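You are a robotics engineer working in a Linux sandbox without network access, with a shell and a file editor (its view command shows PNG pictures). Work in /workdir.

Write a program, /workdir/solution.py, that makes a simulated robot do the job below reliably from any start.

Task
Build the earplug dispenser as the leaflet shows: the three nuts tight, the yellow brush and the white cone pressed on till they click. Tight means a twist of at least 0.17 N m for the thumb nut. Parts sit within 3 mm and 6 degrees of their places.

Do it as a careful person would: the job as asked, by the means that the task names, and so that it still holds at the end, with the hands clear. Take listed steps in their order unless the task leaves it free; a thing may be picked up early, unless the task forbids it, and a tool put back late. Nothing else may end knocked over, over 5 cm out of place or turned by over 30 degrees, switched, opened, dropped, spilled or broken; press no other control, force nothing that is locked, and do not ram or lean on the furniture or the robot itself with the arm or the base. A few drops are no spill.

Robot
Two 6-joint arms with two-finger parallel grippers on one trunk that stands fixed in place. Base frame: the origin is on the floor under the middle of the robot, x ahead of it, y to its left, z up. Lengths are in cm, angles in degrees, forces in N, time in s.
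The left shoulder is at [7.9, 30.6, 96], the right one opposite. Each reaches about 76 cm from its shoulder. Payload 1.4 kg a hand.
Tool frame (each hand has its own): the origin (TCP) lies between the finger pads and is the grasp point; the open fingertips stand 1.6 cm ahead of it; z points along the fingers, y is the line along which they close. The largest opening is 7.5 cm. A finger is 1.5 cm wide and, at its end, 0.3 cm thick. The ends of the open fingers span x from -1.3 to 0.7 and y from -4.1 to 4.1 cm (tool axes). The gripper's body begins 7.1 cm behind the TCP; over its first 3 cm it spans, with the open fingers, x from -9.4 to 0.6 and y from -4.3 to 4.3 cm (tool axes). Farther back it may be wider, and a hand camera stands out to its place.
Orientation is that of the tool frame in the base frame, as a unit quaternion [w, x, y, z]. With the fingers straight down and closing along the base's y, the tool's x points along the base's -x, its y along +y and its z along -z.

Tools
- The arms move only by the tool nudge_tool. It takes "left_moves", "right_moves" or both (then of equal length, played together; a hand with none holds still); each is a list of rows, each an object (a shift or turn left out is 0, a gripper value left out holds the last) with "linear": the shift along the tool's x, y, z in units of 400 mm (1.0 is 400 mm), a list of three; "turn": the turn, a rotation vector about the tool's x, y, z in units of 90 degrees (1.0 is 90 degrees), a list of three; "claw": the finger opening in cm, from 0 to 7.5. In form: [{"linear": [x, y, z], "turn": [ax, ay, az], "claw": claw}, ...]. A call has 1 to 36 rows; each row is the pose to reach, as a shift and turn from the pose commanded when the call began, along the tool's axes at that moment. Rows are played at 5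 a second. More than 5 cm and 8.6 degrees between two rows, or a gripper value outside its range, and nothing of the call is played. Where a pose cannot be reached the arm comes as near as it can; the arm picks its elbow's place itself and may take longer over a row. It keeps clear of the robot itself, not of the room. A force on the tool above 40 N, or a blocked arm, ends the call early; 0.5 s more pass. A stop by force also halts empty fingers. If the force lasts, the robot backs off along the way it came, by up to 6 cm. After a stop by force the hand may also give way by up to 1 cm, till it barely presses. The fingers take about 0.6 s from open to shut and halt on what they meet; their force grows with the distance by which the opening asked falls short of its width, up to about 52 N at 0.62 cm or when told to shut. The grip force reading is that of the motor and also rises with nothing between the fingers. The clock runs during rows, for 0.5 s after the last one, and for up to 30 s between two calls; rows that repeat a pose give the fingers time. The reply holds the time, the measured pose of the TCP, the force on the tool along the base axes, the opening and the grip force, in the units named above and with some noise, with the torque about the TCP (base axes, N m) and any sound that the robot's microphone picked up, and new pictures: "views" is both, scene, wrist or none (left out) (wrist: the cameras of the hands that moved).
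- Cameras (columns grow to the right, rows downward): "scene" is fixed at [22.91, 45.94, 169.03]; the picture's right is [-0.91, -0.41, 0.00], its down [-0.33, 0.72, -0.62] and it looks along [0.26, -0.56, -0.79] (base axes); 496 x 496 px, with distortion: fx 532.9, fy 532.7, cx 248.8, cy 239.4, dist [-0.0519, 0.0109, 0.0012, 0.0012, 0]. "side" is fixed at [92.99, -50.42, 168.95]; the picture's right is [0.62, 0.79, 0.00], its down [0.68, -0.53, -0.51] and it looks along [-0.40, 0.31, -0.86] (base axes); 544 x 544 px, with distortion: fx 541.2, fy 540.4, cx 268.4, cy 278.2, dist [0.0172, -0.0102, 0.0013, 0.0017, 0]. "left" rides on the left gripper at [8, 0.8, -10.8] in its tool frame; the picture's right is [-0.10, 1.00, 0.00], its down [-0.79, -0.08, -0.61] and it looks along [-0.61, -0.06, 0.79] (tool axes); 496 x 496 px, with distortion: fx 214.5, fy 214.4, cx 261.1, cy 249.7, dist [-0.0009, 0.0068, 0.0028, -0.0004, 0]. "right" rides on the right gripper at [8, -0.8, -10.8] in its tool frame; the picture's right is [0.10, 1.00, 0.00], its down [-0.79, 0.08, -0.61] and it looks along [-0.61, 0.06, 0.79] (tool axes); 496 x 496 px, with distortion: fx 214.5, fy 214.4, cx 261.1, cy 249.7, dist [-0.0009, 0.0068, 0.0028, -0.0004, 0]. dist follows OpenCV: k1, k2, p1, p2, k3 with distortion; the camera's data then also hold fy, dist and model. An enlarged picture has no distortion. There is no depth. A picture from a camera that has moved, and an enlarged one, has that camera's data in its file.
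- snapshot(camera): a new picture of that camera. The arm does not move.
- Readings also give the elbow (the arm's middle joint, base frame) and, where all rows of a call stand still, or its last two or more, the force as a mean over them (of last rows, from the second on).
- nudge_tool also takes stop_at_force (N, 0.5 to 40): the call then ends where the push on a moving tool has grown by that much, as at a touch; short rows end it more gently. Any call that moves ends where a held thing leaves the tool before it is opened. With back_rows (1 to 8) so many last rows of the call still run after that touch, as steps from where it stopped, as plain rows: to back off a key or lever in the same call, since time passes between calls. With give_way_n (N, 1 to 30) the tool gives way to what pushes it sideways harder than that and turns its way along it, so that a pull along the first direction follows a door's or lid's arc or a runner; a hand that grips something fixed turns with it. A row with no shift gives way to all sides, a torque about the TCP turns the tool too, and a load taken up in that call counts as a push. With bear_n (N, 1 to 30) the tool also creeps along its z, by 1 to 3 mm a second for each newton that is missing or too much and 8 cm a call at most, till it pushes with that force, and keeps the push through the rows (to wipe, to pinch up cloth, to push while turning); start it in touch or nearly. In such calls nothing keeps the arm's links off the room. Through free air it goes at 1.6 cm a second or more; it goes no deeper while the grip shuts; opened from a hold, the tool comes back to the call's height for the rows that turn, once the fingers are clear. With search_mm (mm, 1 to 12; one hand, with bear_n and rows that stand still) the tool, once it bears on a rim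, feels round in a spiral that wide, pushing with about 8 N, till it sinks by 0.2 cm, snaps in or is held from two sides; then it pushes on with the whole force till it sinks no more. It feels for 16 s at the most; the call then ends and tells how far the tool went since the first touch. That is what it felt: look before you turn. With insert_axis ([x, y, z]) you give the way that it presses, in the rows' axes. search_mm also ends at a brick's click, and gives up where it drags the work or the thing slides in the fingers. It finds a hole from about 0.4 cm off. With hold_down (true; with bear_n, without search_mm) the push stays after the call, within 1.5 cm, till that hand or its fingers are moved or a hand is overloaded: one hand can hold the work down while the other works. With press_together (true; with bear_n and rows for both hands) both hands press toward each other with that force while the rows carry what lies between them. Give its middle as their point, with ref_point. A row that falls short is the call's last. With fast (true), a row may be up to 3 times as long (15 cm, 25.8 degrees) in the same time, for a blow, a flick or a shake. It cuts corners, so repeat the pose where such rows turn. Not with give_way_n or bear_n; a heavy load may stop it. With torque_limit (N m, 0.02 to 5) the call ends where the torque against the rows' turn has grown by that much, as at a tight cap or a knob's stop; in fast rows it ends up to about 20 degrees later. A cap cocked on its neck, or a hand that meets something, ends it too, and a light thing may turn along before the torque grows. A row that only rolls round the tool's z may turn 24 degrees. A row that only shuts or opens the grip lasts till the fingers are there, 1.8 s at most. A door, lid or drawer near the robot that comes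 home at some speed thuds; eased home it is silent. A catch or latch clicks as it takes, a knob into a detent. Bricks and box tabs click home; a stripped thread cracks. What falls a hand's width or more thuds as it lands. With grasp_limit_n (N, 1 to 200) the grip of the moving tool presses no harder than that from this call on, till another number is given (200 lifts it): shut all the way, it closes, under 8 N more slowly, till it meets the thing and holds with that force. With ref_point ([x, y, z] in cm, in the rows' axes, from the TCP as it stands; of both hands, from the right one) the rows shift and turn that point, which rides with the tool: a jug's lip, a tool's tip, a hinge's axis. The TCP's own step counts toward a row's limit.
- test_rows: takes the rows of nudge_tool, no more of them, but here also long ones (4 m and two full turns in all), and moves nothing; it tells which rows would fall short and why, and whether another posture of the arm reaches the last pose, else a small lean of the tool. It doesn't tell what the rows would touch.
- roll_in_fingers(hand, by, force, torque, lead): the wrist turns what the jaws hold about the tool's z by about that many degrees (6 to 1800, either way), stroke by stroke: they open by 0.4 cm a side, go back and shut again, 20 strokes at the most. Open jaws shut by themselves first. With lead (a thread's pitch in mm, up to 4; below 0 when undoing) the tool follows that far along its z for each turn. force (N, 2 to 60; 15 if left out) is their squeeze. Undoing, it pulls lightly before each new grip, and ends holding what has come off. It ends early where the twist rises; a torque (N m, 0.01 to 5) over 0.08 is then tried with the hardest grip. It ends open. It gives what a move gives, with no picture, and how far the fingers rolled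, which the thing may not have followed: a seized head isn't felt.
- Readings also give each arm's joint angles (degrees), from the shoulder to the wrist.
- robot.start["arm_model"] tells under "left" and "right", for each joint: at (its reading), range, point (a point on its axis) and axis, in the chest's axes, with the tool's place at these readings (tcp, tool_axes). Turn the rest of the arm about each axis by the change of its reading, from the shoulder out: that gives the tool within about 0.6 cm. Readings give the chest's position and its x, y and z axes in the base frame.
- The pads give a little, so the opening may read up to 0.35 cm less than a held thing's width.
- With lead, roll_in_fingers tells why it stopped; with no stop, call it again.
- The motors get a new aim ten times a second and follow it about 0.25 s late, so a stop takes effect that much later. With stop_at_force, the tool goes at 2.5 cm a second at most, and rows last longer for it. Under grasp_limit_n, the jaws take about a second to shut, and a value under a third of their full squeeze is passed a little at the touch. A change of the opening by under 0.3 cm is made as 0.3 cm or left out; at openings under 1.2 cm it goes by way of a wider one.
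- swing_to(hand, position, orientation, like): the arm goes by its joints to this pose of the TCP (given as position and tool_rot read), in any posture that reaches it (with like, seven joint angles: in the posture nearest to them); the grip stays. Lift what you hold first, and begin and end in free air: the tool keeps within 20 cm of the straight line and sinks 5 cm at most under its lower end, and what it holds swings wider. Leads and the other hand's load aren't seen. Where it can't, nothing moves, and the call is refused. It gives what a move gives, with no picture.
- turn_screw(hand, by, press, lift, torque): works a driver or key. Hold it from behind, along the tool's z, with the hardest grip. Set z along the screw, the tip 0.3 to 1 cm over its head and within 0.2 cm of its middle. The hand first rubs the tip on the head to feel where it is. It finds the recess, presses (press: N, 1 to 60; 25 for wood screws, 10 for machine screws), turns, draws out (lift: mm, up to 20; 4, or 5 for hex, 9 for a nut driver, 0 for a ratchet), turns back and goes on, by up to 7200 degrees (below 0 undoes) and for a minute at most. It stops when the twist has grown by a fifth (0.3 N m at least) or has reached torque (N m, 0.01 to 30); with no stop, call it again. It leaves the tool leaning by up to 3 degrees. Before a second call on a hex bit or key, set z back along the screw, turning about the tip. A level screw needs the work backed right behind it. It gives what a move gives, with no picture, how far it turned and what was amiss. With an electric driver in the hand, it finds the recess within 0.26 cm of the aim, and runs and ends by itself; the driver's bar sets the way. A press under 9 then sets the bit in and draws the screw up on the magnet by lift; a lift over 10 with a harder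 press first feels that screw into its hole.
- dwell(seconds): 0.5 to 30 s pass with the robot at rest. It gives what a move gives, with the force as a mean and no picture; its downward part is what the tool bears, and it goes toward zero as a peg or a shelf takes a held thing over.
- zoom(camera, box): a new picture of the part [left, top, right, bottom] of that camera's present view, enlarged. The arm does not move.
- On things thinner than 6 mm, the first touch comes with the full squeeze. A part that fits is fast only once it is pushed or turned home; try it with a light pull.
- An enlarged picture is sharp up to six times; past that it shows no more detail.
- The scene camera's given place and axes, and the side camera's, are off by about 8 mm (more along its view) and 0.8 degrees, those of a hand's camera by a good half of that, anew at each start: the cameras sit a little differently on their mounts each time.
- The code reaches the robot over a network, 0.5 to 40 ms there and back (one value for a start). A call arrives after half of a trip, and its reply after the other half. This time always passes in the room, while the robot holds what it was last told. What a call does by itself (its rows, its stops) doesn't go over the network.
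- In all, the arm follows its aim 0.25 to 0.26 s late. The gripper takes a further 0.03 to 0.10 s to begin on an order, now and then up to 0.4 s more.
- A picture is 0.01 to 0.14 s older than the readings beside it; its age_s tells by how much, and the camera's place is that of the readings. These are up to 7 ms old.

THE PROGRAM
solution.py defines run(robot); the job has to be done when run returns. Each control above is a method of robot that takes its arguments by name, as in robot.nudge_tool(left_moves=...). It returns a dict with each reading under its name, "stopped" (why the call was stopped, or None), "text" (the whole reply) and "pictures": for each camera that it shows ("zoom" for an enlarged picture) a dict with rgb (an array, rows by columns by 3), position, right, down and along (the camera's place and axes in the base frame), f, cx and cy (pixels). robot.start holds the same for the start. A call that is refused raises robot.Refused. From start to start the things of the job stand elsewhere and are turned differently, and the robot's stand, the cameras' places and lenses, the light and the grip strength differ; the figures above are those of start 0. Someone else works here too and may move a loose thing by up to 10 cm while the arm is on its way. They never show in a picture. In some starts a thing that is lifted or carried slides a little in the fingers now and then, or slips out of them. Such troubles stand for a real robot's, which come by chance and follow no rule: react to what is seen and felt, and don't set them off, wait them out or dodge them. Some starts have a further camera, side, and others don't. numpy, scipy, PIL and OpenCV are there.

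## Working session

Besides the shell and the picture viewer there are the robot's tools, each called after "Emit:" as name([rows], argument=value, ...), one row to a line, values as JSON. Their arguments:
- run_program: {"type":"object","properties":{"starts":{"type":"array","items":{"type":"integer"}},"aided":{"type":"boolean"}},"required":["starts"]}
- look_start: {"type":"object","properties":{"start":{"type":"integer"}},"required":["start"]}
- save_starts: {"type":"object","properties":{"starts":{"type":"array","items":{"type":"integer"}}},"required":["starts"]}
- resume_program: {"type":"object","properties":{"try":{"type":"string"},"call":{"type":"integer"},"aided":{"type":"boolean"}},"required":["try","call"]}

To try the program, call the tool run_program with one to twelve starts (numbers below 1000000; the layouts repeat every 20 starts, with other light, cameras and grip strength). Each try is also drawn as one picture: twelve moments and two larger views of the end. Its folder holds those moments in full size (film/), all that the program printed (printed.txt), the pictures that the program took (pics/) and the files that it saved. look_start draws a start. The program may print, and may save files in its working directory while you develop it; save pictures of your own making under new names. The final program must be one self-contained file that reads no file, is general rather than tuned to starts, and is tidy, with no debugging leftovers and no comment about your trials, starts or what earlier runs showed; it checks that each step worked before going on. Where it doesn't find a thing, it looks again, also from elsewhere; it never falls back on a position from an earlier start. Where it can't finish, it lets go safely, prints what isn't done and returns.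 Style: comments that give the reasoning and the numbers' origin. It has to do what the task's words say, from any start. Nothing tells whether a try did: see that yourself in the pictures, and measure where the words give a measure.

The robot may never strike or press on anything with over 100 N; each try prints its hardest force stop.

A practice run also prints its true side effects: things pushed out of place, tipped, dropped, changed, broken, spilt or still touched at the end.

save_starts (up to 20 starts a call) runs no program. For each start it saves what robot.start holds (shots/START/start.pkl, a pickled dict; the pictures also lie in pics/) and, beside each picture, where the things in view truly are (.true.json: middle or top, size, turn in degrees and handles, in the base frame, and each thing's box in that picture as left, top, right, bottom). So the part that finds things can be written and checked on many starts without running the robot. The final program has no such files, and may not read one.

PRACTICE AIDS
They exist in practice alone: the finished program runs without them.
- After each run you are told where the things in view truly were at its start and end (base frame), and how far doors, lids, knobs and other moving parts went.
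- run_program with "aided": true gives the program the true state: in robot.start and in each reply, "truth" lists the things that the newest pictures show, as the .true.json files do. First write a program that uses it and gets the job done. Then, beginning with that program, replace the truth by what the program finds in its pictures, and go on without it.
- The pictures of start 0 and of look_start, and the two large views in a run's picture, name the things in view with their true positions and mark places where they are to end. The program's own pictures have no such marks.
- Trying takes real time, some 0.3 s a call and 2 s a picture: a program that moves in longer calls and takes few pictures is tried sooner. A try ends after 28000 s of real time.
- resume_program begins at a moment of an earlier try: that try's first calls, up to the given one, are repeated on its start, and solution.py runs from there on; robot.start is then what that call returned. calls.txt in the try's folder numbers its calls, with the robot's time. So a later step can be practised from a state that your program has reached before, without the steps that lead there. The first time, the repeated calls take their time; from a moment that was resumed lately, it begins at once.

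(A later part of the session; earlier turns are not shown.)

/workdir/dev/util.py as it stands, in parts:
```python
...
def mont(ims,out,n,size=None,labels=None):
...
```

```bash
cd /workdir; cat src/a_geom.py src/c_vision.py
```

```text
import cv2
import numpy as np
from scipy.ndimage import maximum_filter
from scipy.spatial import ConvexHull
from scipy.spatial.transform import Rotation

cv2.setNumThreads(1)
norm, inv = np.linalg.norm, np.linalg.inv
UP = np.array([0.0, 0.0, 1.0])


# ---------------------------------------------------------------- poses (4 x 4, cm)

def rot(vector):
    """Rotation matrix of a rotation vector in degrees."""
    return cv2.Rodrigues(np.radians(np.asarray(vector, float)))[0]


def rotvec(R):
    """Rotation vector, in degrees, of a rotation matrix."""
    return Rotation.from_matrix(R).as_rotvec(degrees=True)


def pose(p=(0, 0, 0), R=None):
    T = np.eye(4)
    T[:3, 3] = p
    if R is not None:
        T[:3, :3] = R
    return T


def apply(T, points):
    return np.asarray(points, float) @ T[:3, :3].T + T[:3, 3]


def moved(T, shift=(0, 0, 0), turn=(0, 0, 0)):
    """T shifted, and turned about its own origin, along the outer axes."""
    return pose(T[:3, 3] + shift, rot(turn) @ T[:3, :3])


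def difference(A, B):
    """The shift and turn for which moved(B, ...) gives A."""
    return np.r_[A[:3, 3] - B[:3, 3], rotvec(A[:3, :3] @ B[:3, :3].T)]


def unit(v):
    v = np.asarray(v, float)
    return v / np.maximum(norm(v, axis=-1, keepdims=True), 1e-12)


def angle(a, b):
    return np.degrees(np.arccos(np.clip(unit(a) @ unit(b), -1, 1)))


def swing(a, b):
    """The shortest rotation that takes direction a to direction b."""
    axis = np.cross(a, b)
    if norm(axis) < 1e-9:
        axis = np.cross(a, (0.6, 0.8, 0.0))
    return rot(unit(axis) * angle(a, b))


def heading(degrees):
    return np.array([np.cos(np.radians(degrees)), np.sin(np.radians(degrees)), 0.0])


# ---------------------------------------------------------------- solids
# A solid lists points along its edges: place, tangent and the outward normals of the two
# faces that meet there. Seen from an eye, an edge shows where exactly one of its faces is
# turned to the eye (an outline), or both are and they meet sharply (a crease).

CREASE_COS = np.cos(np.radians(38))


def showing_edges(table, eye):
    points, first, second = table[:, 0], table[:, 2], table[:, 3]
    sight = eye - points
    a, b = (sight * first).sum(1) > 0, (sight * second).sum(1) > 0
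    return table[(a != b) | (a & b & ((first * second).sum(1) < CREASE_COS))]


class Lathe:
    """A turned solid about an upright axis. Its profile of (radius, height) runs up the outside."""

    def __init__(self, profile, at=(0, 0), step=0.15):
        self.a = np.array(profile, float)
        self.b = np.roll(self.a, -1, 0)
        self.at, self.step = np.array([at[0], at[1], 0.0]), step
        run = unit(self.b - self.a)
        self.normals = np.c_[run[:, 1], -run[:, 0]]
        rings = []
        for (r, z), after, before in zip(self.a, self.normals, np.roll(self.normals, 1, 0)):
            if r > 0:
                t = np.linspace(0, 2 * np.pi, max(16, int(2 * np.pi * r / step)), endpoint=False)
                out = np.c_[np.cos(t), np.sin(t), 0 * t]
                rings.append(np.stack([self.at + out * r + UP * z, np.cross(UP, out),
                                       out * before[0] + UP * before[1], out * after[0] + UP * after[1]], 1))
        self.table = np.concatenate(rings)
        faces = (self.a[:, 0] > 0) | (self.b[:, 0] > 0)
        self.a, self.b, self.normals = self.a[faces], self.b[faces], self.normals[faces]

    def edges(self, eye):
        found = [showing_edges(self.table, eye)]
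        x, y, height = eye - self.at
        for a, b, (nr, nz) in zip(self.a, self.b, self.normals):
            if abs(nr) < 0.05 or norm(b - a) < self.step:
                continue
            # The flank's outline lies where its normal stands square to the line of sight.
            c = (nr * a[0] - nz * (height - a[1])) / (nr * max(np.hypot(x, y), 1e-6))
            if abs(c) < 1:
                count = int(norm(b - a) / self.step)
                rz = a + (b - a) * ((np.arange(count) + 0.5) / count)[:, None]
                for side in (-1, 1):
                    out = heading(np.degrees(np.arctan2(y, x) + side * np.arccos(c)))
                    rows = np.empty((count, 4, 3))
                    rows[:, 0] = self.at + rz[:, :1] * out + rz[:, 1:] * UP
                    rows[:, 1] = UP * nr - out * nz
                    rows[:, 2:] = out * nr + UP * nz
                    found.append(rows)
        return np.concatenate(found)

    def hides(self, points, eye):
        p, d = points - self.at, eye - points
        pp, pd, dd = [(u[:, :2] * v[:, :2]).sum(1)[:, None] for u, v in ((p, p), (p, d), (d, d))]
        z, dz = p[:, 2:], d[:, 2:] + 1e-12
        flat = np.abs(self.normals[:, 0]) < 1e-6
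        a, b = self.a[flat], self.b[flat]
        t = (a[:, 1] - z) / dz
        rr = pp + 2 * t * pd + t * t * dd
        hit = ((t > 0) & (t < 1) & ((rr - a[:, 0] ** 2) * (rr - b[:, 0] ** 2) < 0)).any(1)
        a, b = self.a[~flat], self.b[~flat]
        slope = (b[:, 0] - a[:, 0]) / (b[:, 1] - a[:, 1])
        r, dr = a[:, 0] + slope * (z - a[:, 1]), slope * dz
        qa, qb, qc = dd - dr * dr + 1e-12, pd - r * dr, pp - r * r
        square = qb * qb - qa * qc
        for side in (-1, 1):
            t = (side * np.sqrt(np.abs(square)) - qb) / qa
            level = z + t * dz
            hit |= ((square > 0) & (t > 0) & (t < 1) & ((level - a[:, 1]) * (level - b[:, 1]) < 0)).any(1)
        return hit

    def distance(self, points):
        """Distance from the surface, below zero inside."""
        p = points - self.at
        rz = np.c_[np.hypot(p[:, 0], p[:, 1]), p[:, 2]][:, None]
        run = self.b - self.a
        t = np.clip(((rz - self.a) * run).sum(2) / (run * run).sum(1), 0, 1)
        gap = norm(rz - self.a - t[..., None] * run, axis=2).min(1)
        s = (rz[..., 1] - self.a[:, 1]) / (run[:, 1] + 1e-12)
        crossings = ((s >= 0) & (s < 1) & (self.a[:, 0] + s * run[:, 0] > rz[..., 0])).sum(1)
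        return np.where(crossings % 2, -gap, gap)


class Hull:
    """The convex hull of some corners, with upright through holes (x, y, radius)."""

    def __init__(self, corners, holes=(), step=0.3):
        corners = np.asarray(corners, float)
        hull = ConvexHull(corners)
        self.planes = np.unique(hull.equations.round(6), axis=0)
        self.holes = holes
        rows = []
        for i, (face, neighbours) in enumerate(zip(hull.simplices, hull.neighbors)):
            for k, j in enumerate(neighbours):
                first, second = hull.equations[i, :3], hull.equations[j, :3]
                if j > i and first @ second < 0.9999:
                    a, b = corners[np.sort(np.delete(face, k))]
                    count = int(norm(b - a) / step) + 1
                    rows += [(a + (b - a) * (n + 0.5) / count, unit(b - a), first, second) for n in range(count)]
        for x, y, r in holes:
            for out in map(heading, np.arange(0, 360, 15 if r < 0.6 else 10)):
                for z, face in ((corners[:, 2].min(), -UP), (corners[:, 2].max(), UP)):
                    rows.append(((x, y, z) + out * r, (-out[1], out[0], 0), -out, face))
        self.table = np.array(rows)

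    def edges(self, eye):
        return showing_edges(self.table, eye)

    def hides(self, points, eye):
        d = eye - points
        rate = d @ self.planes[:, :3].T + 1e-12
        t = -(points @ self.planes[:, :3].T + self.planes[:, 3]) / rate
        enter = np.where(rate < 0, t, 0).max(1).clip(0, None)
        leave = np.where(rate > 0, t, 1).min(1).clip(None, 1)
        hit = enter < leave
        for x, y, r in self.holes:
            ends = [norm(points[:, :2] + s[:, None] * d[:, :2] - (x, y), axis=1) for s in (enter, leave)]
            hit &= np.maximum(*ends) > r
        return hit

    def distance(self, points):
        """A lower bound of the distance from the surface, below zero inside."""
        gap = (points @ self.planes[:, :3].T + self.planes[:, 3]).max(1)
        for x, y, r in self.holes:
            gap = np.maximum(gap, r - norm(points[:, :2] - (x, y), axis=1))
        return gap


def box(x, y, z, step=0.3):
    return Hull([(a, b, c) for a in x for b in y for c in z], step=step)


def slab(discs, z, holes=(), facets=16):
    """A plate whose outline is stretched round some discs (x, y, radius)."""
    outline = [(x, y, 0) + r * heading(a) for x, y, r in discs for a in np.arange(facets) * 360 / facets]
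    return Hull([p + UP * level for p in outline for level in z], holes)


def pipe(inner, outer, z, at=(0, 0), step=0.15):
    return Lathe([(inner, z[0]), (outer, z[0]), (outer, z[1]), (inner, z[1])], at, step)


class Shape:
    """Some solids in one frame."""

    def __init__(self, *solids, clear=False):
        self.solids, self.clear = solids, clear
        self.points = np.concatenate([s.table[:, 0] for s in solids])
        self.balls = []
        for s in solids:
            middle = (s.table[:, 0].min(0) + s.table[:, 0].max(0)) / 2
            self.balls.append((middle, norm(s.table[:, 0] - middle, axis=1).max() + 0.3))

    def edges(self, eye):
        return np.concatenate([s.edges(eye) for s in self.solids])

    def hides(self, points, eye):
        hidden = np.zeros(len(points), bool)
        sight = unit(points - eye)
        for solid, (middle, radius) in zip(self.solids, self.balls):
            to = middle - eye
            near = ~hidden & (to @ to - (sight @ to) ** 2 < radius ** 2)
            if near.any():
                hidden[near] = solid.hides(points[near], eye)
        return hidden

    def distance(self, points, cap=3.0):
        gap = np.full(len(points), cap)
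        for solid, (middle, radius) in zip(self.solids, self.balls):
            near = norm(points - middle, axis=1) < radius + cap
            if near.any():
                gap[near] = np.minimum(gap[near], solid.distance(points[near]))
        return gap


class Body:
    """A shape at a pose."""

    def __init__(self, name, shape, T):
        self.name, self.shape, self.T = name, shape, T

    def hides(self, points, eye):
        back = inv(self.T)
        return self.shape.hides(apply(back, points), apply(back, eye))

    def distance(self, points):
        return self.shape.distance(apply(inv(self.T), points))


# ---------------------------------------------------------------- pictures and edge fitting

def camera_pose(picture):
    u, _, v = np.linalg.svd(np.c_[picture["right"], picture["down"], picture["along"]])
    return pose(picture["position"], u @ v)


class Camera:
    """Where a camera stands. All pictures taken from there share it."""

    def __init__(self, name, T):
        self.name, self.T = name, T


class View:
    """A picture, freed from distortion."""

    def __init__(self, picture, camera):
        self.camera = camera
        self.f, self.centre = picture["f"], np.array([picture["cx"], picture["cy"]]) - PIXEL_ORIGIN
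        self.rgb = np.ascontiguousarray(picture["rgb"])
        if picture.get("dist") is not None:
            (cx, cy), f = self.centre, self.f
            lens = np.array([[f, 0, cx], [0, picture["fy"], cy], [0, 0, 1]])
            maps = cv2.initUndistortRectifyMap(lens, np.array(picture["dist"], float), None,
                                               np.array([[f, 0, cx], [0, f, cy], [0, 0, 1]]),
                                               self.rgb.shape[1::-1], cv2.CV_32FC1)
            self.rgb = cv2.remap(self.rgb, *maps, cv2.INTER_CUBIC, borderMode=cv2.BORDER_REPLICATE)
        self.size = np.array(self.rgb.shape[1::-1])
        # The root evens out the contrast of edges between dark and between bright things.
        self.tone = cv2.GaussianBlur(16 * np.sqrt(self.rgb.astype(np.float32) + 12), (0, 0), 0.8)
        self.responses = {}

    def project(self, points):
        local = apply(inv(self.camera.T), points)
        depth = np.maximum(local[..., 2], 1e-3)
        return self.centre + self.f * local[..., :2] / depth[..., None], depth

    def inside(self, pixels, border=3):
        return ((pixels >= border) & (pixels < self.size - 1 - border)).all(-1)

    def ray(self, pixel):
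        return self.camera.T[:3, :3] @ unit(np.r_[(pixel - self.centre) / self.f, 1])

    def response(self, shrink):
        """For eight directions, from 0 to 1: how clearly an edge runs across it at each pixel."""
        if shrink not in self.responses:
            small = cv2.resize(self.tone, None, fx=1 / shrink, fy=1 / shrink, interpolation=cv2.INTER_AREA)
            gx, gy = cv2.Sobel(small, -1, 1, 0) / 8, cv2.Sobel(small, -1, 0, 1) / 8
            slope = np.array([norm(gx * np.float32(c) + gy * np.float32(s), axis=2)
                              for c, s, _ in map(heading, np.arange(8) * 22.5)])
            along = np.roll(slope, 4, 0)
            self.responses[shrink] = np.clip(slope - 1.5 * along - 0.4, 0, None) / (slope + 3)
        return self.responses[shrink]


def sample(image, pixels):
    pixels = pixels.astype(np.float32)
    return cv2.remap(image, pixels[..., 0], pixels[..., 1], cv2.INTER_LINEAR, borderMode=cv2.BORDER_REPLICATE)


def seen_edges(eye, body, others=()):
    """Points and tangents, in the body's own frame, of those edges that show from the eye."""
    local_eye = apply(inv(body.T), eye)
    rows = body.shape.edges(local_eye)
    lifted = rows[:, 0] + 0.02 * unit(rows[:, 2] + rows[:, 3])
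    if not body.shape.clear:
        keep = ~body.shape.hides(lifted, local_eye)
        rows, lifted = rows[keep], lifted[keep]
    lifted = apply(body.T, lifted)
    lifted += 0.12 * unit(eye - lifted)
    for other in others:
        if other is not body and not other.shape.clear and len(rows):
            keep = ~other.hides(lifted, eye)
            rows, lifted = rows[keep], lifted[keep]
    return rows[:, :2]


def drawn(view, T, edges):
    """The edges of a body at T in a view: points, pixels, normals in the picture, depths."""
    points = apply(T, edges[:, 0])
    pixels, depth = view.project(points)
    run = unit(view.project(points + 0.01 * edges[:, 1] @ T[:3, :3].T)[0] - pixels)
    keep = view.inside(pixels) & (depth > 1)
    return points[keep], pixels[keep], np.c_[-run[keep, 1], run[keep, 0]], depth[keep]


def edge_offsets(view, pixels, normals, reach):
    """How far along each normal the likeliest edge lies, and how clear it is (0: there is none)."""
    steps = np.arange(-int(reach) - 2, int(reach) + 3)
    line = pixels[:, None] + steps[:, None] * normals[:, None]
    side = 1.5 * np.c_[normals[:, 1], -normals[:, 0]][:, None]
    left, middle, right = [sample(view.tone, line + k * side) for k in (-1, 0, 1)]
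    profile = (left + middle + right) / 3
    slope = norm(profile[:, 2:] - profile[:, :-2], axis=2) / 2
    along = norm(right - left, axis=2)[:, 2:-2] / 3
    a, b, c = slope[:, :-2], slope[:, 1:-1], slope[:, 2:]
    clear = np.where((b >= a) & (b > c) & (b > 1.2) & (b > 1.5 * along), b / (b + 4), 0)
    offset = steps[2:-2] + 0.5 * (a - c) / np.minimum(a - 2 * b + c, -1e-6)
    best = (clear * np.exp(-(steps[2:-2] / reach) ** 2)).argmax(1)
    rows = np.arange(len(best))
    return np.where(clear[rows, best] > 0, offset[rows, best], 0), clear[rows, best]


def shift_scores(view, pixels, normals, reach, shrink):
    """How well edges match when shifted: a square map over +-reach pixels, in steps of shrink."""
    r = int(np.ceil(reach / shrink))
    maps = np.pad(view.response(shrink), ((0, 0), (r + 1, r + 1), (r + 1, r + 1)))
    bins = np.round(np.arctan2(normals[:, 1], normals[:, 0]) * 8 / np.pi).astype(int) % 8
    total = np.zeros((2 * r + 1, 2 * r + 1), np.float32)
    for k, (u, v) in zip(bins, np.round((pixels + 0.5) / shrink + 0.5).astype(int)):
        total += maps[k, v:v + 2 * r + 1, u:u + 2 * r + 1]
    return total / max(len(bins), 1)


def best_shift(view, pixels, normals, reach, shrink):
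    scores = shift_scores(view, pixels, normals, reach, shrink)
    v, u = np.unravel_index(scores.argmax(), scores.shape)
    return (np.array([u, v]) - len(scores) // 2) * float(shrink), scores.max()


def pixel_rates(view, points, pixels, normals, depth):
    """How many pixels an edge moves along its normal for each cm that its point moves."""
    inward = -(normals * (pixels - view.centre)).sum(1)
    return (np.c_[normals * view.f, inward] / depth[:, None]) @ view.camera.T[:3, :3].T


class Free:
    """Bodies or cameras that a fit may move as one, and how far (cm, degrees) they may be off."""

    def __init__(self, members, shift, turn, about=None):
        self.members = members if isinstance(members, list) else [members]
        self.start = self.T = self.members[0].T if about is None else about
        self.stiffness = np.diag(1 / np.r_[np.broadcast_to(shift, 3), np.broadcast_to(turn, 3)] ** 2)
        self.spread = None

    def move(self, step):
        new = moved(self.T, step[:3], step[3:])
        for member in self.members:
            member.T = new @ inv(self.T) @ member.T
        self.T = new


def fit(views, bodies, frees, others=(), reaches=(8, 5, 3, 2, 2)):
    """Move the frees till the bodies' edges lie on the pictures' edges (robust Gauss-Newton).

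    Gives, for each body, the share of its edge points that found an edge, and their number."""
    everything = list(bodies) + [b for b in others if b not in bodies]
    edges, tally = {}, {}
    for turn, reach in enumerate(reaches):
        if turn in (0, 2, len(reaches) - 1):
            edges = {(c, b): seen_edges(c.T[:3, 3], b, everything) for c in {v.camera for v in views} for b in bodies}
        jacobians, offsets, weights = [], [], []
        tally = {b: np.zeros(2) for b in bodies}
        for view in views:
            for body in bodies:
                points, pixels, normals, depth = drawn(view, body.T, edges[view.camera, body])
                if len(points) == 0:
                    continue
                offset, clear = edge_offsets(view, pixels, normals, reach)
                rates = pixel_rates(view, points, pixels, normals, depth)
                # An edge is known to about 0.4 px, a shape to about 0.1 mm.
                noise = np.hypot(0.4, 0.01 * view.f / depth)
                tally[body] += ((clear > 0) & (np.abs(offset) < 2.5 * noise)).sum(), len(points)
                J = np.zeros((len(points), 6 * len(frees)))
                for k, free in enumerate(frees):
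                    sign = (body in free.members) - (view.camera in free.members)
                    if sign:
                        J[:, 6 * k:6 * k + 6] = sign * np.c_[rates, np.radians(np.cross(points - free.T[:3, 3], rates))]
                jacobians.append(J)
                offsets.append(offset)
                weights.append(clear / noise ** 2)
        if not jacobians or not frees:
            break
        J, offset = np.concatenate(jacobians), np.concatenate(offsets)
        weight = np.concatenate(weights) / 4  # neighbouring points err alike: count one in four
        prior, pull = np.zeros((J.shape[1],) * 2), np.zeros(J.shape[1])
        for k, free in enumerate(frees):
            prior[6 * k:6 * k + 6, 6 * k:6 * k + 6] = free.stiffness
            pull[6 * k:6 * k + 6] = free.stiffness @ difference(free.start, free.T)
        step = np.zeros(J.shape[1])
        for width in (1.0, 0.5, 0.35, 0.35):
            w = weight / (1 + ((offset - J @ step) / max(width * reach, 1.0)) ** 2) ** 2
            H = J.T @ (J * w[:, None]) + prior
            step = np.linalg.solve(H, J.T @ (w * offset) + pull)
        spread = np.linalg.inv(H)
        for k, free in enumerate(frees):
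            free.move(step[6 * k:6 * k + 6])
            free.spread = spread[6 * k:6 * k + 6, 6 * k:6 * k + 6]
    return {b: (found / max(count, 1), int(count)) for b, (found, count) in tally.items()}


PIXEL_ORIGIN = 0.5
```

```bash
cd /workdir; cat dev/exp.py dev/load.py dev/fit1.py dev/util.py dev/dims.py
```

```text
import numpy as np, pickle, time
from scipy.spatial.transform import Rotation as Ro
np.set_printoptions(precision=2,suppress=True,linewidth=200)
def rz(a):c,s=np.cos(a),np.sin(a);return np.array([[c,-s,0],[s,c,0],[0,0,1]])
def ry(a):c,s=np.cos(a),np.sin(a);return np.array([[c,0,s],[0,1,0],[-s,0,c]])
def tool(az,tilt,roll=0): return rz(np.radians(az))@ry(-np.radians(tilt))@np.diag([-1.,1,-1])@rz(np.radians(roll))
def proj(p,X):
    d=np.array(X)-p['position']; z=d@p['along']; x=d@p['right']/z; y=d@p['down']/z
    k1,k2,p1,p2,k3=p.get('dist',np.zeros(5)); r=x*x+y*y; s=1+k1*r+k2*r*r
    return p['cx']+p['f']*(x*s+2*p1*x*y+p2*(r+2*x*x)),p['cy']+p.get('fy',p['f'])*(y*s+p1*(r+2*y*y)+2*p2*x*y),z
LOG=[]
class Arm:
    def __init__(s,robot,side):
        s.robot,s.side=robot,side; s.read(robot.start); s.cp,s.cR=s.p.copy(),s.R.copy()
    def read(s,r):
        s.r=r; s.p=np.array(r[s.side+'_position']); w,x,y,z=r[s.side+'_tool_rot']; s.R=Ro.from_quat([x,y,z,w]).as_matrix()
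    def go(s,p=None,R=None,claw=None,step=3,astep=8,hold=0,tag='',**kw):
        p=s.cp if p is None else np.array(p,float); R=s.cR if R is None else R
        d=s.cR.T@(p-s.cp); w=Ro.from_matrix(s.cR.T@R).as_rotvec(degrees=True)
        n=int(max(1,np.ceil(np.linalg.norm(d)/step),np.ceil(np.linalg.norm(w)/astep)))
        rows=[dict(linear=list(d*k/n/40),turn=list(w*k/n/90)) for k in list(range(1,n+1))+[n]*hold]
        if claw is not None:
            for r in rows: r['claw']=claw
        r=s.robot.nudge_tool(**{s.side+'_moves':rows},**kw)
        s.cp,s.cR=p,R; s.read(r); s.show(tag); return r
    def show(s,tag=''):
        r=s.r
        LOG.append((tag,s.side,s.cp.copy(),s.cR.copy(),r))
        print(tag,'t%.1f'%r['clock'],'cmd',s.cp,'err',s.p-s.cp,Ro.from_matrix(s.R@s.cR.T).as_rotvec(degrees=True).round(1),'F',r[s.side+'_ft_force'],'w',r[s.side+'_gripper_width'],r['stopped'] or '')
def zoomat(robot,cam,X,sz,p=None):
    p=p or robot.start['pictures'][cam]; W=p['rgb'].shape[0]
    u,v,z=proj(p,X); h=min(W/2,max(W/12,sz/2*p['f']/z))
    u=np.clip(u,h,W-h);v=np.clip(v,h,W-h)
    return robot.zoom(camera=cam,box=[u-h,v-h,u+h,v+h])['pictures']['zoom']
def rx(a):c,s=np.cos(a),np.sin(a);return np.array([[1,0,0],[0,c,-s],[0,s,c]])
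YS={'left':30.,'right':-30.}
def fk(q,side,jac=False):
    q=np.radians(q); p=np.array([6,YS[side],96.]); R=rz(q[0]); P=[p];A=[R[:,2]]
    for off,rot,ax,a in zip([(2,0,0),(0,0,26.4),(24.5,0,6),(7.4,0,0),(0,0,0)],[ry,ry,ry,rz,rx],[1,1,1,2,0],q[1:]):
        p=p+R@off; R=R@rot(a); P.append(p);A.append(R[:,ax])
    p=p+R@(16.63,0,-4.4); R=R@np.array([[0,0,1.],[0,1,0],[-1,0,0]])
    if jac:
        A=np.array(A); return np.vstack([np.cross(A,p-np.array(P)).T,A.T])
    return p,R
def ik(p,R,side):
    w=np.array(p)-R[:,2]*16.63-R[:,0]*4.4-np.array([6,YS[side],96])
    q1=np.arctan2(w[1],w[0]); r=np.hypot(w[0],w[1])
    M=rz(-q1)@R; z=M[:,2]
    q5=np.arcsin(z[1]); ph=np.arctan2(-z[2],z[0])
    N=rz(-q5)@ry(-ph)@M; q6=np.arctan2(N[2,1],N[1,1])
    u=r-2-7.4*np.cos(ph); v=w[2]+7.4*np.sin(ph)
    L1,L2=26.4,np.hypot(24.5,6); D=np.hypot(u,v)
    a=np.arctan2(v,u)+np.arccos((L1**2+D**2-L2**2)/(2*L1*D))
    b=np.arctan2(v,u)-np.arccos((L2**2+D**2-L1**2)/(2*L2*D))
    q2=np.pi/2-a; q3=np.arctan2(6,24.5)-b-q2; q4=ph-q2-q3
    return np.degrees([q1,q2,q3,q4,q5,q6])
def joints(r,side):
    from scipy.optimize import least_squares
    a=np.array(r[side+'_joint angles'])[[0,1,3,4,5,6]]-[0,0,90,0,90,0]
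    a=a*([1,1,1,1,-1,1] if side=='right' else [-1,1,1,1,1,-1])
    w,x,y,z=r[side+'_tool_rot']; R0=Ro.from_quat([x,y,z,w])
    def f(q):
        p,R=fk(q,side); e=np.array([6,YS[side],96.])+rz(np.radians(q[0]))@(np.array([2,0,0])+ry(np.radians(q[1]))@(0,0,26.4))
        return np.r_[(q-a)/.035,(p-r[side+'_position'])/.012,(Ro.from_matrix(R)*R0.inv()).as_rotvec(degrees=True)/.05,(e-r[side+'_elbow'])/.02]
    s=least_squares(f,a); joints.res=s.fun
    return s.x
def goq(A,qs,claw=None,tag='',**kw):
    rows=[]
    for q in qs:
        p,R=fk(q,A.side)
        rows.append(dict(linear=list(A.cR.T@(p-A.cp)/40),turn=list(Ro.from_matrix(A.cR.T@R).as_rotvec(degrees=True)/90)))
        if claw is not None: rows[-1]['claw']=claw
    r=A.robot.nudge_tool(**{A.side+'_moves':rows},**kw)
    A.cp,A.cR=p,R; A.read(r); LOG.append((tag,A.side,A.cp.copy(),A.cR.copy(),r)); return r
import glob,sys,pickle,time
sys.path.insert(0,'/workdir/dev')
from util import *
for _f in sorted(glob.glob('/workdir/src/*.py')):
    exec(compile(open(_f).read(),_f,'exec'))
np.set_printoptions(precision=2,suppress=True,linewidth=200)
def bright(a,g=.7): return (255*(a/255.)**g).astype('uint8')
def overlay(view,bodies,others=(),up=1,crop=None):
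    im=bright(view.rgb)
    if up!=1: im=cv2.resize(im,None,fx=up,fy=up,interpolation=cv2.INTER_CUBIC)
    for b in bodies:
        P,px,n,d=drawn(view,b.T,seen_edges(view.camera.T[:3,3],b,list(bodies)+list(others)))
        if not len(P): continue
        o,c=edge_offsets(view,px,n,2)
        for p,g in zip(px,(c>0)&(abs(o)<1.2)):
            u,v=np.round((p+.5)*up-.5).astype(int); im[v,u]=(0,255,0) if g else (255,0,0)
    return im
from dims import *
P=dict(bx0=-19.2,bx1=11,by0=-38,by1=38.5,bt=1.1,w=9,wr=2,t=.6,R=6.6,nx=-2.04,ny=6.28,rr=.25,rh=10.8,rc=.08,cx=-2.6,ci=2.25,co=2.55,ch=.9,sx=-8,sy=5.4,sw=.6,sl=3.3,sh=1.6,siw=.2,sil=2.9,
 pr=1.15,pb=-2.6,pbr=2.1,at=.4,ah=.36,ao=1.0,ar=.6,ahh=3.9,ac=.12,ct=.5,chh=.4,cc=1.25,cri=4.1,cro=4.4,crh=1.7,fx=1.2,fy=2.35,fr=.9,gx=1.2,gy=-2.35,gr=.5,
 wR=5.05,wt=2.2,wh=1.0,whh=4.8,wc=.1,whr=.8,whx=2.6,u0=2.1,u1=2.4,ui=2.2,uh=2.6,kx=-16,ky=5.5,kw=.6,kl=3.3,kh=.7,px=-15.5,py=-3,pR=1.05,pi=.5,ph=.8)
P.update(bx0=-19.472, bx1=10.466, by0=-37.960, by1=38.0, bt=0.840, w=8.972, wr=2., t=0.795, R=6.602, nx=-2.200, ny=6.197, rr=0.282, rh=11.072, rc=0.094, cx=-2.704, ci=2.2, co=2.5, ch=1.1, sx=-8.1, sy=5.496, sw=0.6, sl=3.299, sh=1.738, siw=0.25, sil=2.9, pr=1.301, pb=-2.600, pbr=2.160, at=0.509, ah=0.357, ao=0.992, ar=0.589, ahh=3.9, ac=.15, ct=0.5, chh=0.359, cc=1.211, cri=4.08, cro=4.38, crh=1.7, fx=1.291, fy=2.359, fr=0.842, gx=1.297, gy=-2.372, gr=0.450, wR=5.151, wt=2.189, wh=1.095, whh=4.826, wc=0.150, whr=0.846, whx=2.704, u0=2.020, u1=2.398, ui=2.223, uh=2.6, kx=-16.008, ky=5.507, kw=0.691, kl=3.297, kh=0.934, px=-16, py=-5, pR=1.1, pi=0.5, ph=0.796,w0=-9.8,w1=8.4,crc=.12)
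def build(P):
    globals().update(P)
    J=pose((61,-12,75.1)); rods=[(R,0),(nx,ny),(nx,-ny)]
    B=[Body('board',Shape(box((bx0,bx1),(by0,by1),(-bt,0),.6)),J),
     Body('base',Shape(slab([(a,b*(w-wr),wr) for a in(w0+wr,w1-wr) for b in(-1,1)],(0,t)),*[Lathe([(0,t),(rr,t),(rr,rh-rc),(rr-rc,rh),(0,rh)],x) for x in rods],pipe(ci,co,(t,ch),(cx,0)),box((sx-sw,sx+sw),(sy-sl,sy+sl),(t,sh)),box((sx-siw,sx+siw),(sy-sil,sy+sil),(sh-.001,sh+.001)),
        box((kx-kw,kx+kw),(ky-kl,ky+kl),(0,kh)),pipe(pi,pR,(0,ph),(px,py))),J)]
    discs=[(x,y,pr) for x,y in rods]+[(pb,0,pbr)]
    B.append(Body('axle',Shape(slab(discs,(0,at),[(x,y,ah) for x,y in rods]+[(cx,0,ao)],32),Lathe([(0,at),(ar,at),(ar,ahh-ac),(ar-ac,ahh),(0,ahh)])),pose((61,7,75.1))))
    B.append(Body('collar',Shape(slab(discs,(0,ct),[(x,y,chh) for x,y in rods]+[(0,0,cc),(fx,fy,fr),(gx,gy,gr)],32),Lathe([(cri,ct),(cro,ct),(cro,crh),(cri+crc,crh),(cri,crh-crc)],step=.3)),pose((61,-30.5,75.1))))
    B.append(Body('wheel',Shape(slab([(0,0,wR)],(0,wt),[(*(whx*heading(a))[:2],whr) for a in(0,90,180,270)],48),Lathe([(0,wt),(wh,wt),(wh,whh-wc),(wh-wc,whh),(0,whh)])),pose((65,20,75.1))))
    B.append(Body('cup',Shape(Lathe([(0,0),(u0,0),(u1,uh),(ui,uh),(u0-.2,.2),(0,.2)])),pose((46.5,3,75.1))))
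    B.append(Body('card',Shape(box((-.15,.15),(-2.8,2.8),(0,4.2))),pose((45,-6.5,75.1))))
    return B
if __name__=='__main__':
    Z={s:pickle.load(open(f'/workdir/runs/004_start{s}/zooms.pkl','rb')) for s in(0,20,40,60)}
    views=[];cams=[];B=build(P);V={}
    for s in Z:
        for c in('scene','side'):
            cam=Camera((s,c),camera_pose(Z[s][c,'full'])); full=View(Z[s][c,'full'],cam)
            sc=coarse(full,B,24,1,(-1,0,1)); F=Free(cam,1,1); fit([full],B,[F],reaches=(4,3,2,2))
            vs={k[1]:View(p,cam) for k,p in Z[s].items() if k[0]==c and k[1]!='full'}
            fit(list(vs.values()),B,[F],reaches=(10,6,4)); print(s,c,sc,difference(cam.T,F.start))
            views+=vs.values();cams.append(cam);V[s,c]=vs
    keys=[k for k in P if k not in('pb',)]
    for reach in(12,8,6,4,3,3,2,2):
        B,q,sd=fit_dims(views,build,P,keys,cams,reach);print(reach,q)
    print(', '.join('%s=%.3f'%kv for kv in P.items()))
    pickle.dump((P,{c.name:c.T for c in cams}),open('/workdir/dev/fit1.pkl','wb'))
    mont([overlay(V[k][n],B) for k,n in[((20,'side'),'base'),((20,'side'),'collar'),((40,'scene'),'axle'),((40,'scene'),'cup'),((40,'scene'),'wheel'),((20,'side'),'small')]],'/tmp/a.png',3)
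from PIL import Image, ImageDraw
import numpy as np
def mont(ims,out,n,size=None,labels=None):
    ims=[Image.open(f).convert('RGB') if isinstance(f,str) else (Image.fromarray(f) if isinstance(f,np.ndarray) else f) for f in ims]
    if size: ims=[i.resize((size,int(size*i.height/i.width)),Image.LANCZOS) for i in ims]
    w=max(i.width for i in ims);h=max(i.height for i in ims)
    M=Image.new('RGB',(w*n,h*((len(ims)+n-1)//n)))
    d=ImageDraw.Draw(M)
    for k,i in enumerate(ims):
        M.paste(i,(k%n*w,k//n*h))
        if labels: d.text((k%n*w+3,k//n*h+3),str(labels[k]),fill=(255,255,0))
    M.save(out)
from load import *
from scipy.spatial import cKDTree
def fit_dims(views,build,P,keys,cams,reach,poses=None,freebody=(),cam_prior=(1,1),sig=.3,others=(),start=None):
    """one GN step on dimensions P[keys], cameras and free bodies. build(P)->list of Body"""
    def mk(P):
        B=build(P)
        for b in B:
            if poses and b.name in poses: b.T=poses[b.name]
        return B
    B=mk(P); D=.002
    BP={k:mk({**P,k:P[k]+D}) for k in keys}
    dep={(k,i):not(np.array_equal(b.T,c.T) and all(np.array_equal(s.table,t.table) for s,t in zip(b.shape.solids,c.shape.solids))) for k in keys for i,(b,c) in enumerate(zip(B,BP[k]))}
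    n=len(keys)+6*len(cams)+6*len(freebody); Js=[];O=[];W=[]
    for cam in {v.camera for v in views}:
        eye=cam.T[:3,3]
        for i,b in enumerate(B):
            if hasattr(cam,'only') and b.name not in cam.only: continue
            BB=[x for x in B if not hasattr(cam,'only') or x.name in cam.only]
            E=seen_edges(eye,b,BB+list(others)+getattr(cam,'others',[]))
            if not len(E): continue
            pert={}
            for k in keys:
                if dep[k,i]:
                    c=BP[k][i]; X=apply(c.T,c.shape.edges(apply(inv(c.T),eye))[:,0]); pert[k]=(cKDTree(X),X)
            for v in views:
                if v.camera is not cam: continue
                X,px,nr,d=drawn(v,b.T,E)
                if not len(X): continue
                o,c=edge_offsets(v,px,nr,reach); g=pixel_rates(v,X,px,nr,d); J=np.zeros((len(X),n))
                for j,k in enumerate(keys):
                    if k in pert:
                        dd,ix=pert[k][0].query(X); J[:,j]=np.where(dd<5*D,((pert[k][1][ix]-X)*g).sum(1)/D,0)
                if cam in cams:
                    j=len(keys)+6*cams.index(cam); J[:,j:j+6]=-np.c_[g,np.radians(np.cross(X-eye,g))]
                if b.name in freebody:
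                    j=len(keys)+6*len(cams)+6*freebody.index(b.name); J[:,j:j+6]=np.c_[g,np.radians(np.cross(X-b.T[:3,3],g))]
                Js.append(J);O.append(o);W.append(c/np.hypot(.4,.005*v.f/d)**2)
    J=np.concatenate(Js);O=np.concatenate(O);W=np.concatenate(W)
    pr=np.r_[[1/sig**2]*len(keys),([1/cam_prior[0]**2]*3+[1/cam_prior[1]**2]*3)*len(cams),([1]*3+[.01]*3)*len(freebody)]
    s=np.zeros(n)
    for wd in(1,.5,.35,.35):
        w=W/(1+((O-J@s)/max(wd*reach,1))**2)**2; H=J.T@(J*w[:,None])+np.diag(pr); s=np.linalg.solve(H,J.T@(w*O))
    for j,k in enumerate(keys): P[k]+=s[j]
    for j,c in enumerate(cams): c.T=moved(c.T,*s[len(keys)+6*j:][:6].reshape(2,3))
    for j,nm in enumerate(freebody): poses[nm]=moved(poses[nm],*s[len(keys)+6*len(cams)+6*j:][:6].reshape(2,3))
    return mk(P),np.mean(abs(O[W>0])<1),np.sqrt(np.diag(np.linalg.inv(H)))[:len(keys)]
def coarse(view,bodies,reach,shrink,rolls=(0,),others=()):
    cam=view.camera; T0=cam.T; best=(-1,)
    E=[seen_edges(T0[:3,3],b,list(bodies)+list(others)) for b in bodies]
    for ro in rolls:
        cam.T=T0@pose(R=rot((0,0,ro)))
        d=[drawn(view,b.T,e) for b,e in zip(bodies,E)]
        s,sc=best_shift(view,np.concatenate([x[1] for x in d]),np.concatenate([x[2] for x in d]),reach,shrink)
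        if sc>best[0]: best=(sc,cam.T@pose(R=rot(np.degrees([s[1]/view.f,-s[0]/view.f,0]))))
    cam.T=best[1]; return best[0]
```

View /workdir/start0/pics/000_scene.png

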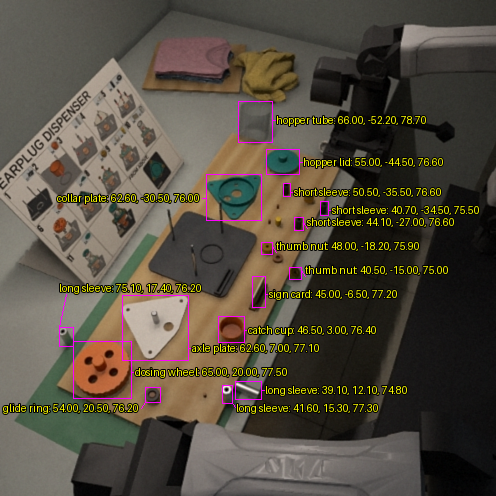

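View /workdir/start0/pics/000_side.png

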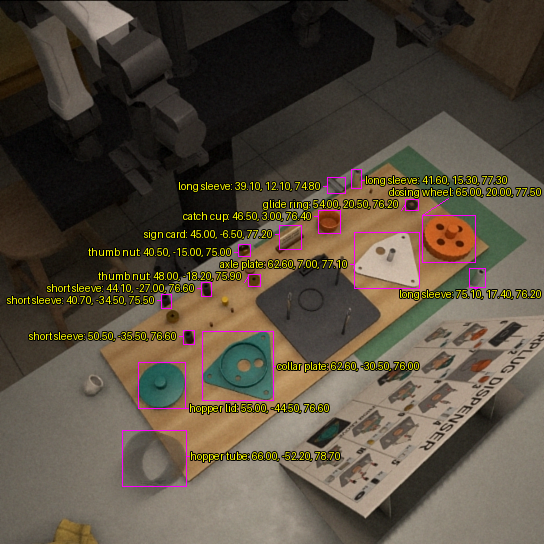

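```bash
cd /workdir; cat solution.py | head -80; ls runs/004_start0 runs/008_start20; ls pics; python -c "
import pickle
Z=pickle.load(open('runs/004_start0/zooms.pkl','rb'));print(Z.keys())"
```

```text
import numpy as np, pickle, time
from scipy.spatial.transform import Rotation as Ro
np.set_printoptions(precision=2,suppress=True,linewidth=200)
def rz(a):c,s=np.cos(a),np.sin(a);return np.array([[c,-s,0],[s,c,0],[0,0,1]])
def ry(a):c,s=np.cos(a),np.sin(a);return np.array([[c,0,s],[0,1,0],[-s,0,c]])
def tool(az,tilt,roll=0): return rz(np.radians(az))@ry(-np.radians(tilt))@np.diag([-1.,1,-1])@rz(np.radians(roll))
def proj(p,X):
    d=np.array(X)-p['position']; z=d@p['along']; x=d@p['right']/z; y=d@p['down']/z
    k1,k2,p1,p2,k3=p.get('dist',np.zeros(5)); r=x*x+y*y; s=1+k1*r+k2*r*r
    return p['cx']+p['f']*(x*s+2*p1*x*y+p2*(r+2*x*x)),p['cy']+p.get('fy',p['f'])*(y*s+p1*(r+2*y*y)+2*p2*x*y),z
LOG=[]
class Arm:
    def __init__(s,robot,side):
        s.robot,s.side=robot,side; s.read(robot.start); s.cp,s.cR=s.p.copy(),s.R.copy()
    def read(s,r):
        s.r=r; s.p=np.array(r[s.side+'_position']); w,x,y,z=r[s.side+'_tool_rot']; s.R=Ro.from_quat([x,y,z,w]).as_matrix()
    def go(s,p=None,R=None,claw=None,step=3,astep=8,hold=0,tag='',**kw):
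        p=s.cp if p is None else np.array(p,float); R=s.cR if R is None else R
        d=s.cR.T@(p-s.cp); w=Ro.from_matrix(s.cR.T@R).as_rotvec(degrees=True)
        n=int(max(1,np.ceil(np.linalg.norm(d)/step),np.ceil(np.linalg.norm(w)/astep)))
        rows=[dict(linear=list(d*k/n/40),turn=list(w*k/n/90)) for k in list(range(1,n+1))+[n]*hold]
        if claw is not None:
            for r in rows: r['claw']=claw
        r=s.robot.nudge_tool(**{s.side+'_moves':rows},**kw)
        s.cp,s.cR=p,R; s.read(r); s.show(tag); return r
    def show(s,tag=''):
        r=s.r
        LOG.append((tag,s.side,s.cp.copy(),s.cR.copy(),r))
        print(tag,'t%.1f'%r['clock'],'cmd',s.cp,'err',s.p-s.cp,Ro.from_matrix(s.R@s.cR.T).as_rotvec(degrees=True).round(1),'F',r[s.side+'_ft_force'],'w',r[s.side+'_gripper_width'],r['stopped'] or '')
def zoomat(robot,cam,X,sz,p=None):
    p=p or robot.start['pictures'][cam]; W=p['rgb'].shape[0]
    u,v,z=proj(p,X); h=min(W/2,max(W/12,sz/2*p['f']/z))
    u=np.clip(u,h,W-h);v=np.clip(v,h,W-h)
    return robot.zoom(camera=cam,box=[u-h,v-h,u+h,v+h])['pictures']['zoom']
def rx(a):c,s=np.cos(a),np.sin(a);return np.array([[1,0,0],[0,c,-s],[0,s,c]])
YS={'left':30.,'right':-30.}
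def fk(q,side,jac=False):
    q=np.radians(q); p=np.array([6,YS[side],96.]); R=rz(q[0]); P=[p];A=[R[:,2]]
    for off,rot,ax,a in zip([(2,0,0),(0,0,26.4),(24.5,0,6),(7.4,0,0),(0,0,0)],[ry,ry,ry,rz,rx],[1,1,1,2,0],q[1:]):
        p=p+R@off; R=R@rot(a); P.append(p);A.append(R[:,ax])
    p=p+R@(16.63,0,-4.4); R=R@np.array([[0,0,1.],[0,1,0],[-1,0,0]])
    if jac:
        A=np.array(A); return np.vstack([np.cross(A,p-np.array(P)).T,A.T])
    return p,R
def ik(p,R,side):
    w=np.array(p)-R[:,2]*16.63-R[:,0]*4.4-np.array([6,YS[side],96])
    q1=np.arctan2(w[1],w[0]); r=np.hypot(w[0],w[1])
    M=rz(-q1)@R; z=M[:,2]
    q5=np.arcsin(z[1]); ph=np.arctan2(-z[2],z[0])
    N=rz(-q5)@ry(-ph)@M; q6=np.arctan2(N[2,1],N[1,1])
    u=r-2-7.4*np.cos(ph); v=w[2]+7.4*np.sin(ph)
    L1,L2=26.4,np.hypot(24.5,6); D=np.hypot(u,v)
    a=np.arctan2(v,u)+np.arccos((L1**2+D**2-L2**2)/(2*L1*D))
    b=np.arctan2(v,u)-np.arccos((L2**2+D**2-L1**2)/(2*L2*D))
    q2=np.pi/2-a; q3=np.arctan2(6,24.5)-b-q2; q4=ph-q2-q3
    return np.degrees([q1,q2,q3,q4,q5,q6])
def joints(r,side):
    from scipy.optimize import least_squares
    a=np.array(r[side+'_joint angles'])[[0,1,3,4,5,6]]-[0,0,90,0,90,0]
    a=a*([1,1,1,1,-1,1] if side=='right' else [-1,1,1,1,1,-1])
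    w,x,y,z=r[side+'_tool_rot']; R0=Ro.from_quat([x,y,z,w])
    def f(q):
        p,R=fk(q,side); e=np.array([6,YS[side],96.])+rz(np.radians(q[0]))@(np.array([2,0,0])+ry(np.radians(q[1]))@(0,0,26.4))
        return np.r_[(q-a)/.035,(p-r[side+'_position'])/.012,(Ro.from_matrix(R)*R0.inv()).as_rotvec(degrees=True)/.05,(e-r[side+'_elbow'])/.02]
    s=least_squares(f,a); joints.res=s.fun
    return s.x
def goq(A,qs,claw=None,tag='',**kw):
    rows=[]
    for q in qs:
        p,R=fk(q,A.side)
        rows.append(dict(linear=list(A.cR.T@(p-A.cp)/40),turn=list(Ro.from_matrix(A.cR.T@R).as_rotvec(degrees=True)/90)))
        if claw is not None: rows[-1]['claw']=claw
    r=A.robot.nudge_tool(**{A.side+'_moves':rows},**kw)
    A.cp,A.cR=p,R; A.read(r); LOG.append((tag,A.side,A.cp.copy(),A.cR.copy(),r)); return r
def run(robot):
    import sys; sys.stdout=open('log.txt','w')
    t=time.time(); side='right'
    A=Arm(robot,side); D=[]; db=np.array([.55,1.8,1.0,1.3,.85,.8])
    def rec(kind,r):
        D.append(dict(kind=kind,side=side,r=r,cmd=ik(A.cp,A.cR,side),z=[robot.zoom(camera=side,box=[110,10,400,300])['pictures']['zoom']]))
runs/004_start0:
calls.txt
film
film.png
pics
printed.txt
solution.py
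zooms.pkl

runs/008_start20:
cal.pkl
calls.txt
film
film.png
log.txt
pics
printed.txt
solution.py
dict_keys([('scene', 'full'), ('scene', 'base'), ('scene', 'axle'), ('scene', 'collar'), ('scene', 'wheel'), ('scene', 'cup'), ('scene', 'small'), ('scene', 'lid'), ('scene', 'tube'), ('scene', 'long'), ('side', 'full'), ('side', 'base'), ('side', 'axle'), ('side', 'collar'), ('side', 'wheel'), ('side', 'cup'), ('side', 'small'), ('side', 'lid'), ('side', 'tube'), ('side', 'long')])
```

```bash
cd /workdir; python - <<'E'
import sys; sys.path.insert(0,'dev')
from util import *
import json,glob,pickle
for s in range(20):
    T={}
    for f in glob.glob(f'shots/{s}/pics/*.true.json'):
        d=json.load(open(f))
        L=d if isinstance(d,list) else d.get('things',d)
        for t in L:
            T[(t['name'],tuple(t['centre']))]=t
    out=[]
    for (n,c),t in T.items():
        r=min(np.hypot(c[0]-6,c[1]-30),np.hypot(c[0]-6,c[1]+30))
        if r>62 or t.get('tilt',0)>5: out.append(f"{n.split()[0] if 'sleeve' in n else n.split()[-1]}{c} r{r:.0f} t{t.get('tilt',0):.0f}")
    print(s,'; '.join(out))
D,Z=pickle.load(open('runs/007_start20/cal.pkl','rb'))
ims=[d['r']['pictures'][d['side']]['rgb'] for d in D if d['kind']=='cal' and d['r'].get('pictures')]
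print(len(ims))
mont(ims[::max(1,len(ims)//6)][:6],'/tmp/a.png',3)
print(pickle.load(open('shots/0/start.pkl','rb'))['arm_model']['right'])
E
```

```text
0 long(39.1, 12.1, 74.8) r38 t90; long(75.1, 17.4, 76.2) r70 t0; tube(66.0, -52.2, 78.7) r64 t12; nut(40.5, -15.0, 75.0) r38 t23
1 long(39.2, 23.7, 74.8) r34 t90; tube(70.4, -46.0, 79.1) r66 t0; nut(74.7, -26.3, 74.8) r69 t0
2 long(72.6, 25.1, 76.2) r67 t0; short(39.2, -18.5, 74.8) r35 t90; tube(75.6, -41.4, 78.0) r71 t0; lid(50.4, -53.3, 76.1) r50 t10; nut(74.5, -26.3, 74.8) r69 t0
3 plate(62.6, 2.0, 77.1) r63 t0; short(74.4, -35.3, 75.5) r69 t0; tube(70.8, -55.8, 78.6) r70 t10; lid(43.6, -57.0, 76.2) r46 t12; nut(39.1, -19.5, 75.2) r35 t90
4 tube(72.0, -50.7, 78.6) r69 t9
5 short(74.0, -21.7, 75.5) r69 t0; lid(41.6, -52.8, 76.1) r42 t11; nut(40.5, -17.6, 75.2) r37 t56; nut(40.5, -28.6, 75.0) r35 t22
6 short(24.7, -45.4, 74.8) r24 t90; nut(25.5, -40.8, 75.1) r22 t54
7 tube(75.4, -46.6, 78.5) r71 t9; nut(40.1, -20.4, 75.2) r35 t90
8 tube(69.8, -44.5, 79.1) r65 t0
9 short(23.9, -50.9, 74.8) r28 t90; tube(60.7, -59.2, 78.5) r62 t8
10 long(74.0, 22.2, 76.2) r68 t0; long(56.1, 28.4, 74.8) r50 t90; tube(69.7, -48.5, 78.9) r66 t14
11 short(73.1, -34.9, 75.5) r67 t0; tube(75.5, -46.3, 78.5) r71 t9; lid(48.3, -53.6, 76.0) r48 t9; nut(40.5, -34.5, 75.1) r35 t29
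12 tube(75.2, -46.0, 78.6) r71 t9; lid(55.3, -52.0, 76.2) r54 t12; nut(40.5, -35.5, 75.2) r35 t58
13 tube(72.4, -52.2, 78.6) r70 t9; nut(74.5, -21.7, 74.8) r69 t0
14 long(43.7, 28.4, 74.8) r38 t90; short(74.8, -34.1, 75.5) r69 t0; tube(67.9, -46.5, 79.1) r64 t0; lid(49.2, -51.0, 76.4) r48 t16; nut(40.0, -21.6, 75.2) r35 t90
15 plate(62.6, 2.0, 77.1) r63 t0; short(74.8, -22.1, 75.5) r69 t0; tube(75.7, -47.3, 78.5) r72 t8
16 long(73.5, 19.5, 76.2) r68 t0; plate(62.6, 2.0, 77.1) r63 t0; tube(67.2, -54.0, 79.1) r66 t0; nut(40.5, -24.1, 75.1) r35 t52; nut(40.3, -33.4, 75.0) r34 t20
17 short(39.1, -25.8, 74.8) r33 t90; tube(68.0, -47.6, 79.1) r64 t0; lid(53.6, -53.5, 76.0) r53 t9; nut(40.5, -12.4, 75.2) r39 t90
18 tube(58.5, -63.3, 78.6) r62 t10
19 tube(66.4, -51.3, 78.9) r64 t15; nut(74.0, -31.3, 74.8) r68 t0
36
{'at': [7.75, 2.28, 0.0, 99.86, 77.15, 89.46, 7.48], 'range': [[-148.0, 173.0], [-88.0, 118.0], [0.0, 0.0], [2.0, 175.0], [-88.0, 88.0], [2.0, 178.0], [-118.0, 118.0]], 'point': [[6.0, -30.0, -4.09], [7.98, -29.73, 0.0], [7.98, -29.73, 0.0], [9.02, -29.59, 26.38], [34.0, -26.19, 27.09], [38.01, -25.64, 19.74], [34.13, -26.14, 16.16]], 'axis': [[0.0, 0.0, 1.0], [-0.1349, 0.9909, 0.0], [0.0, 0.0, 0.0], [-0.1349, 0.9909, 0.0], [-0.1349, 0.9909, 0.0], [-0.9908, -0.1349, -0.0124], [0.011, 0.0111, -0.9999]], 'slides': [False, False, False, False, False, False, False], 'tcp': [29.88, -26.01, 3.02], 'tool_axes': [[-0.9999, -0.0048, -0.011], [-0.0049, 0.9999, 0.011], [0.011, 0.0111, -0.9999]]}
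```

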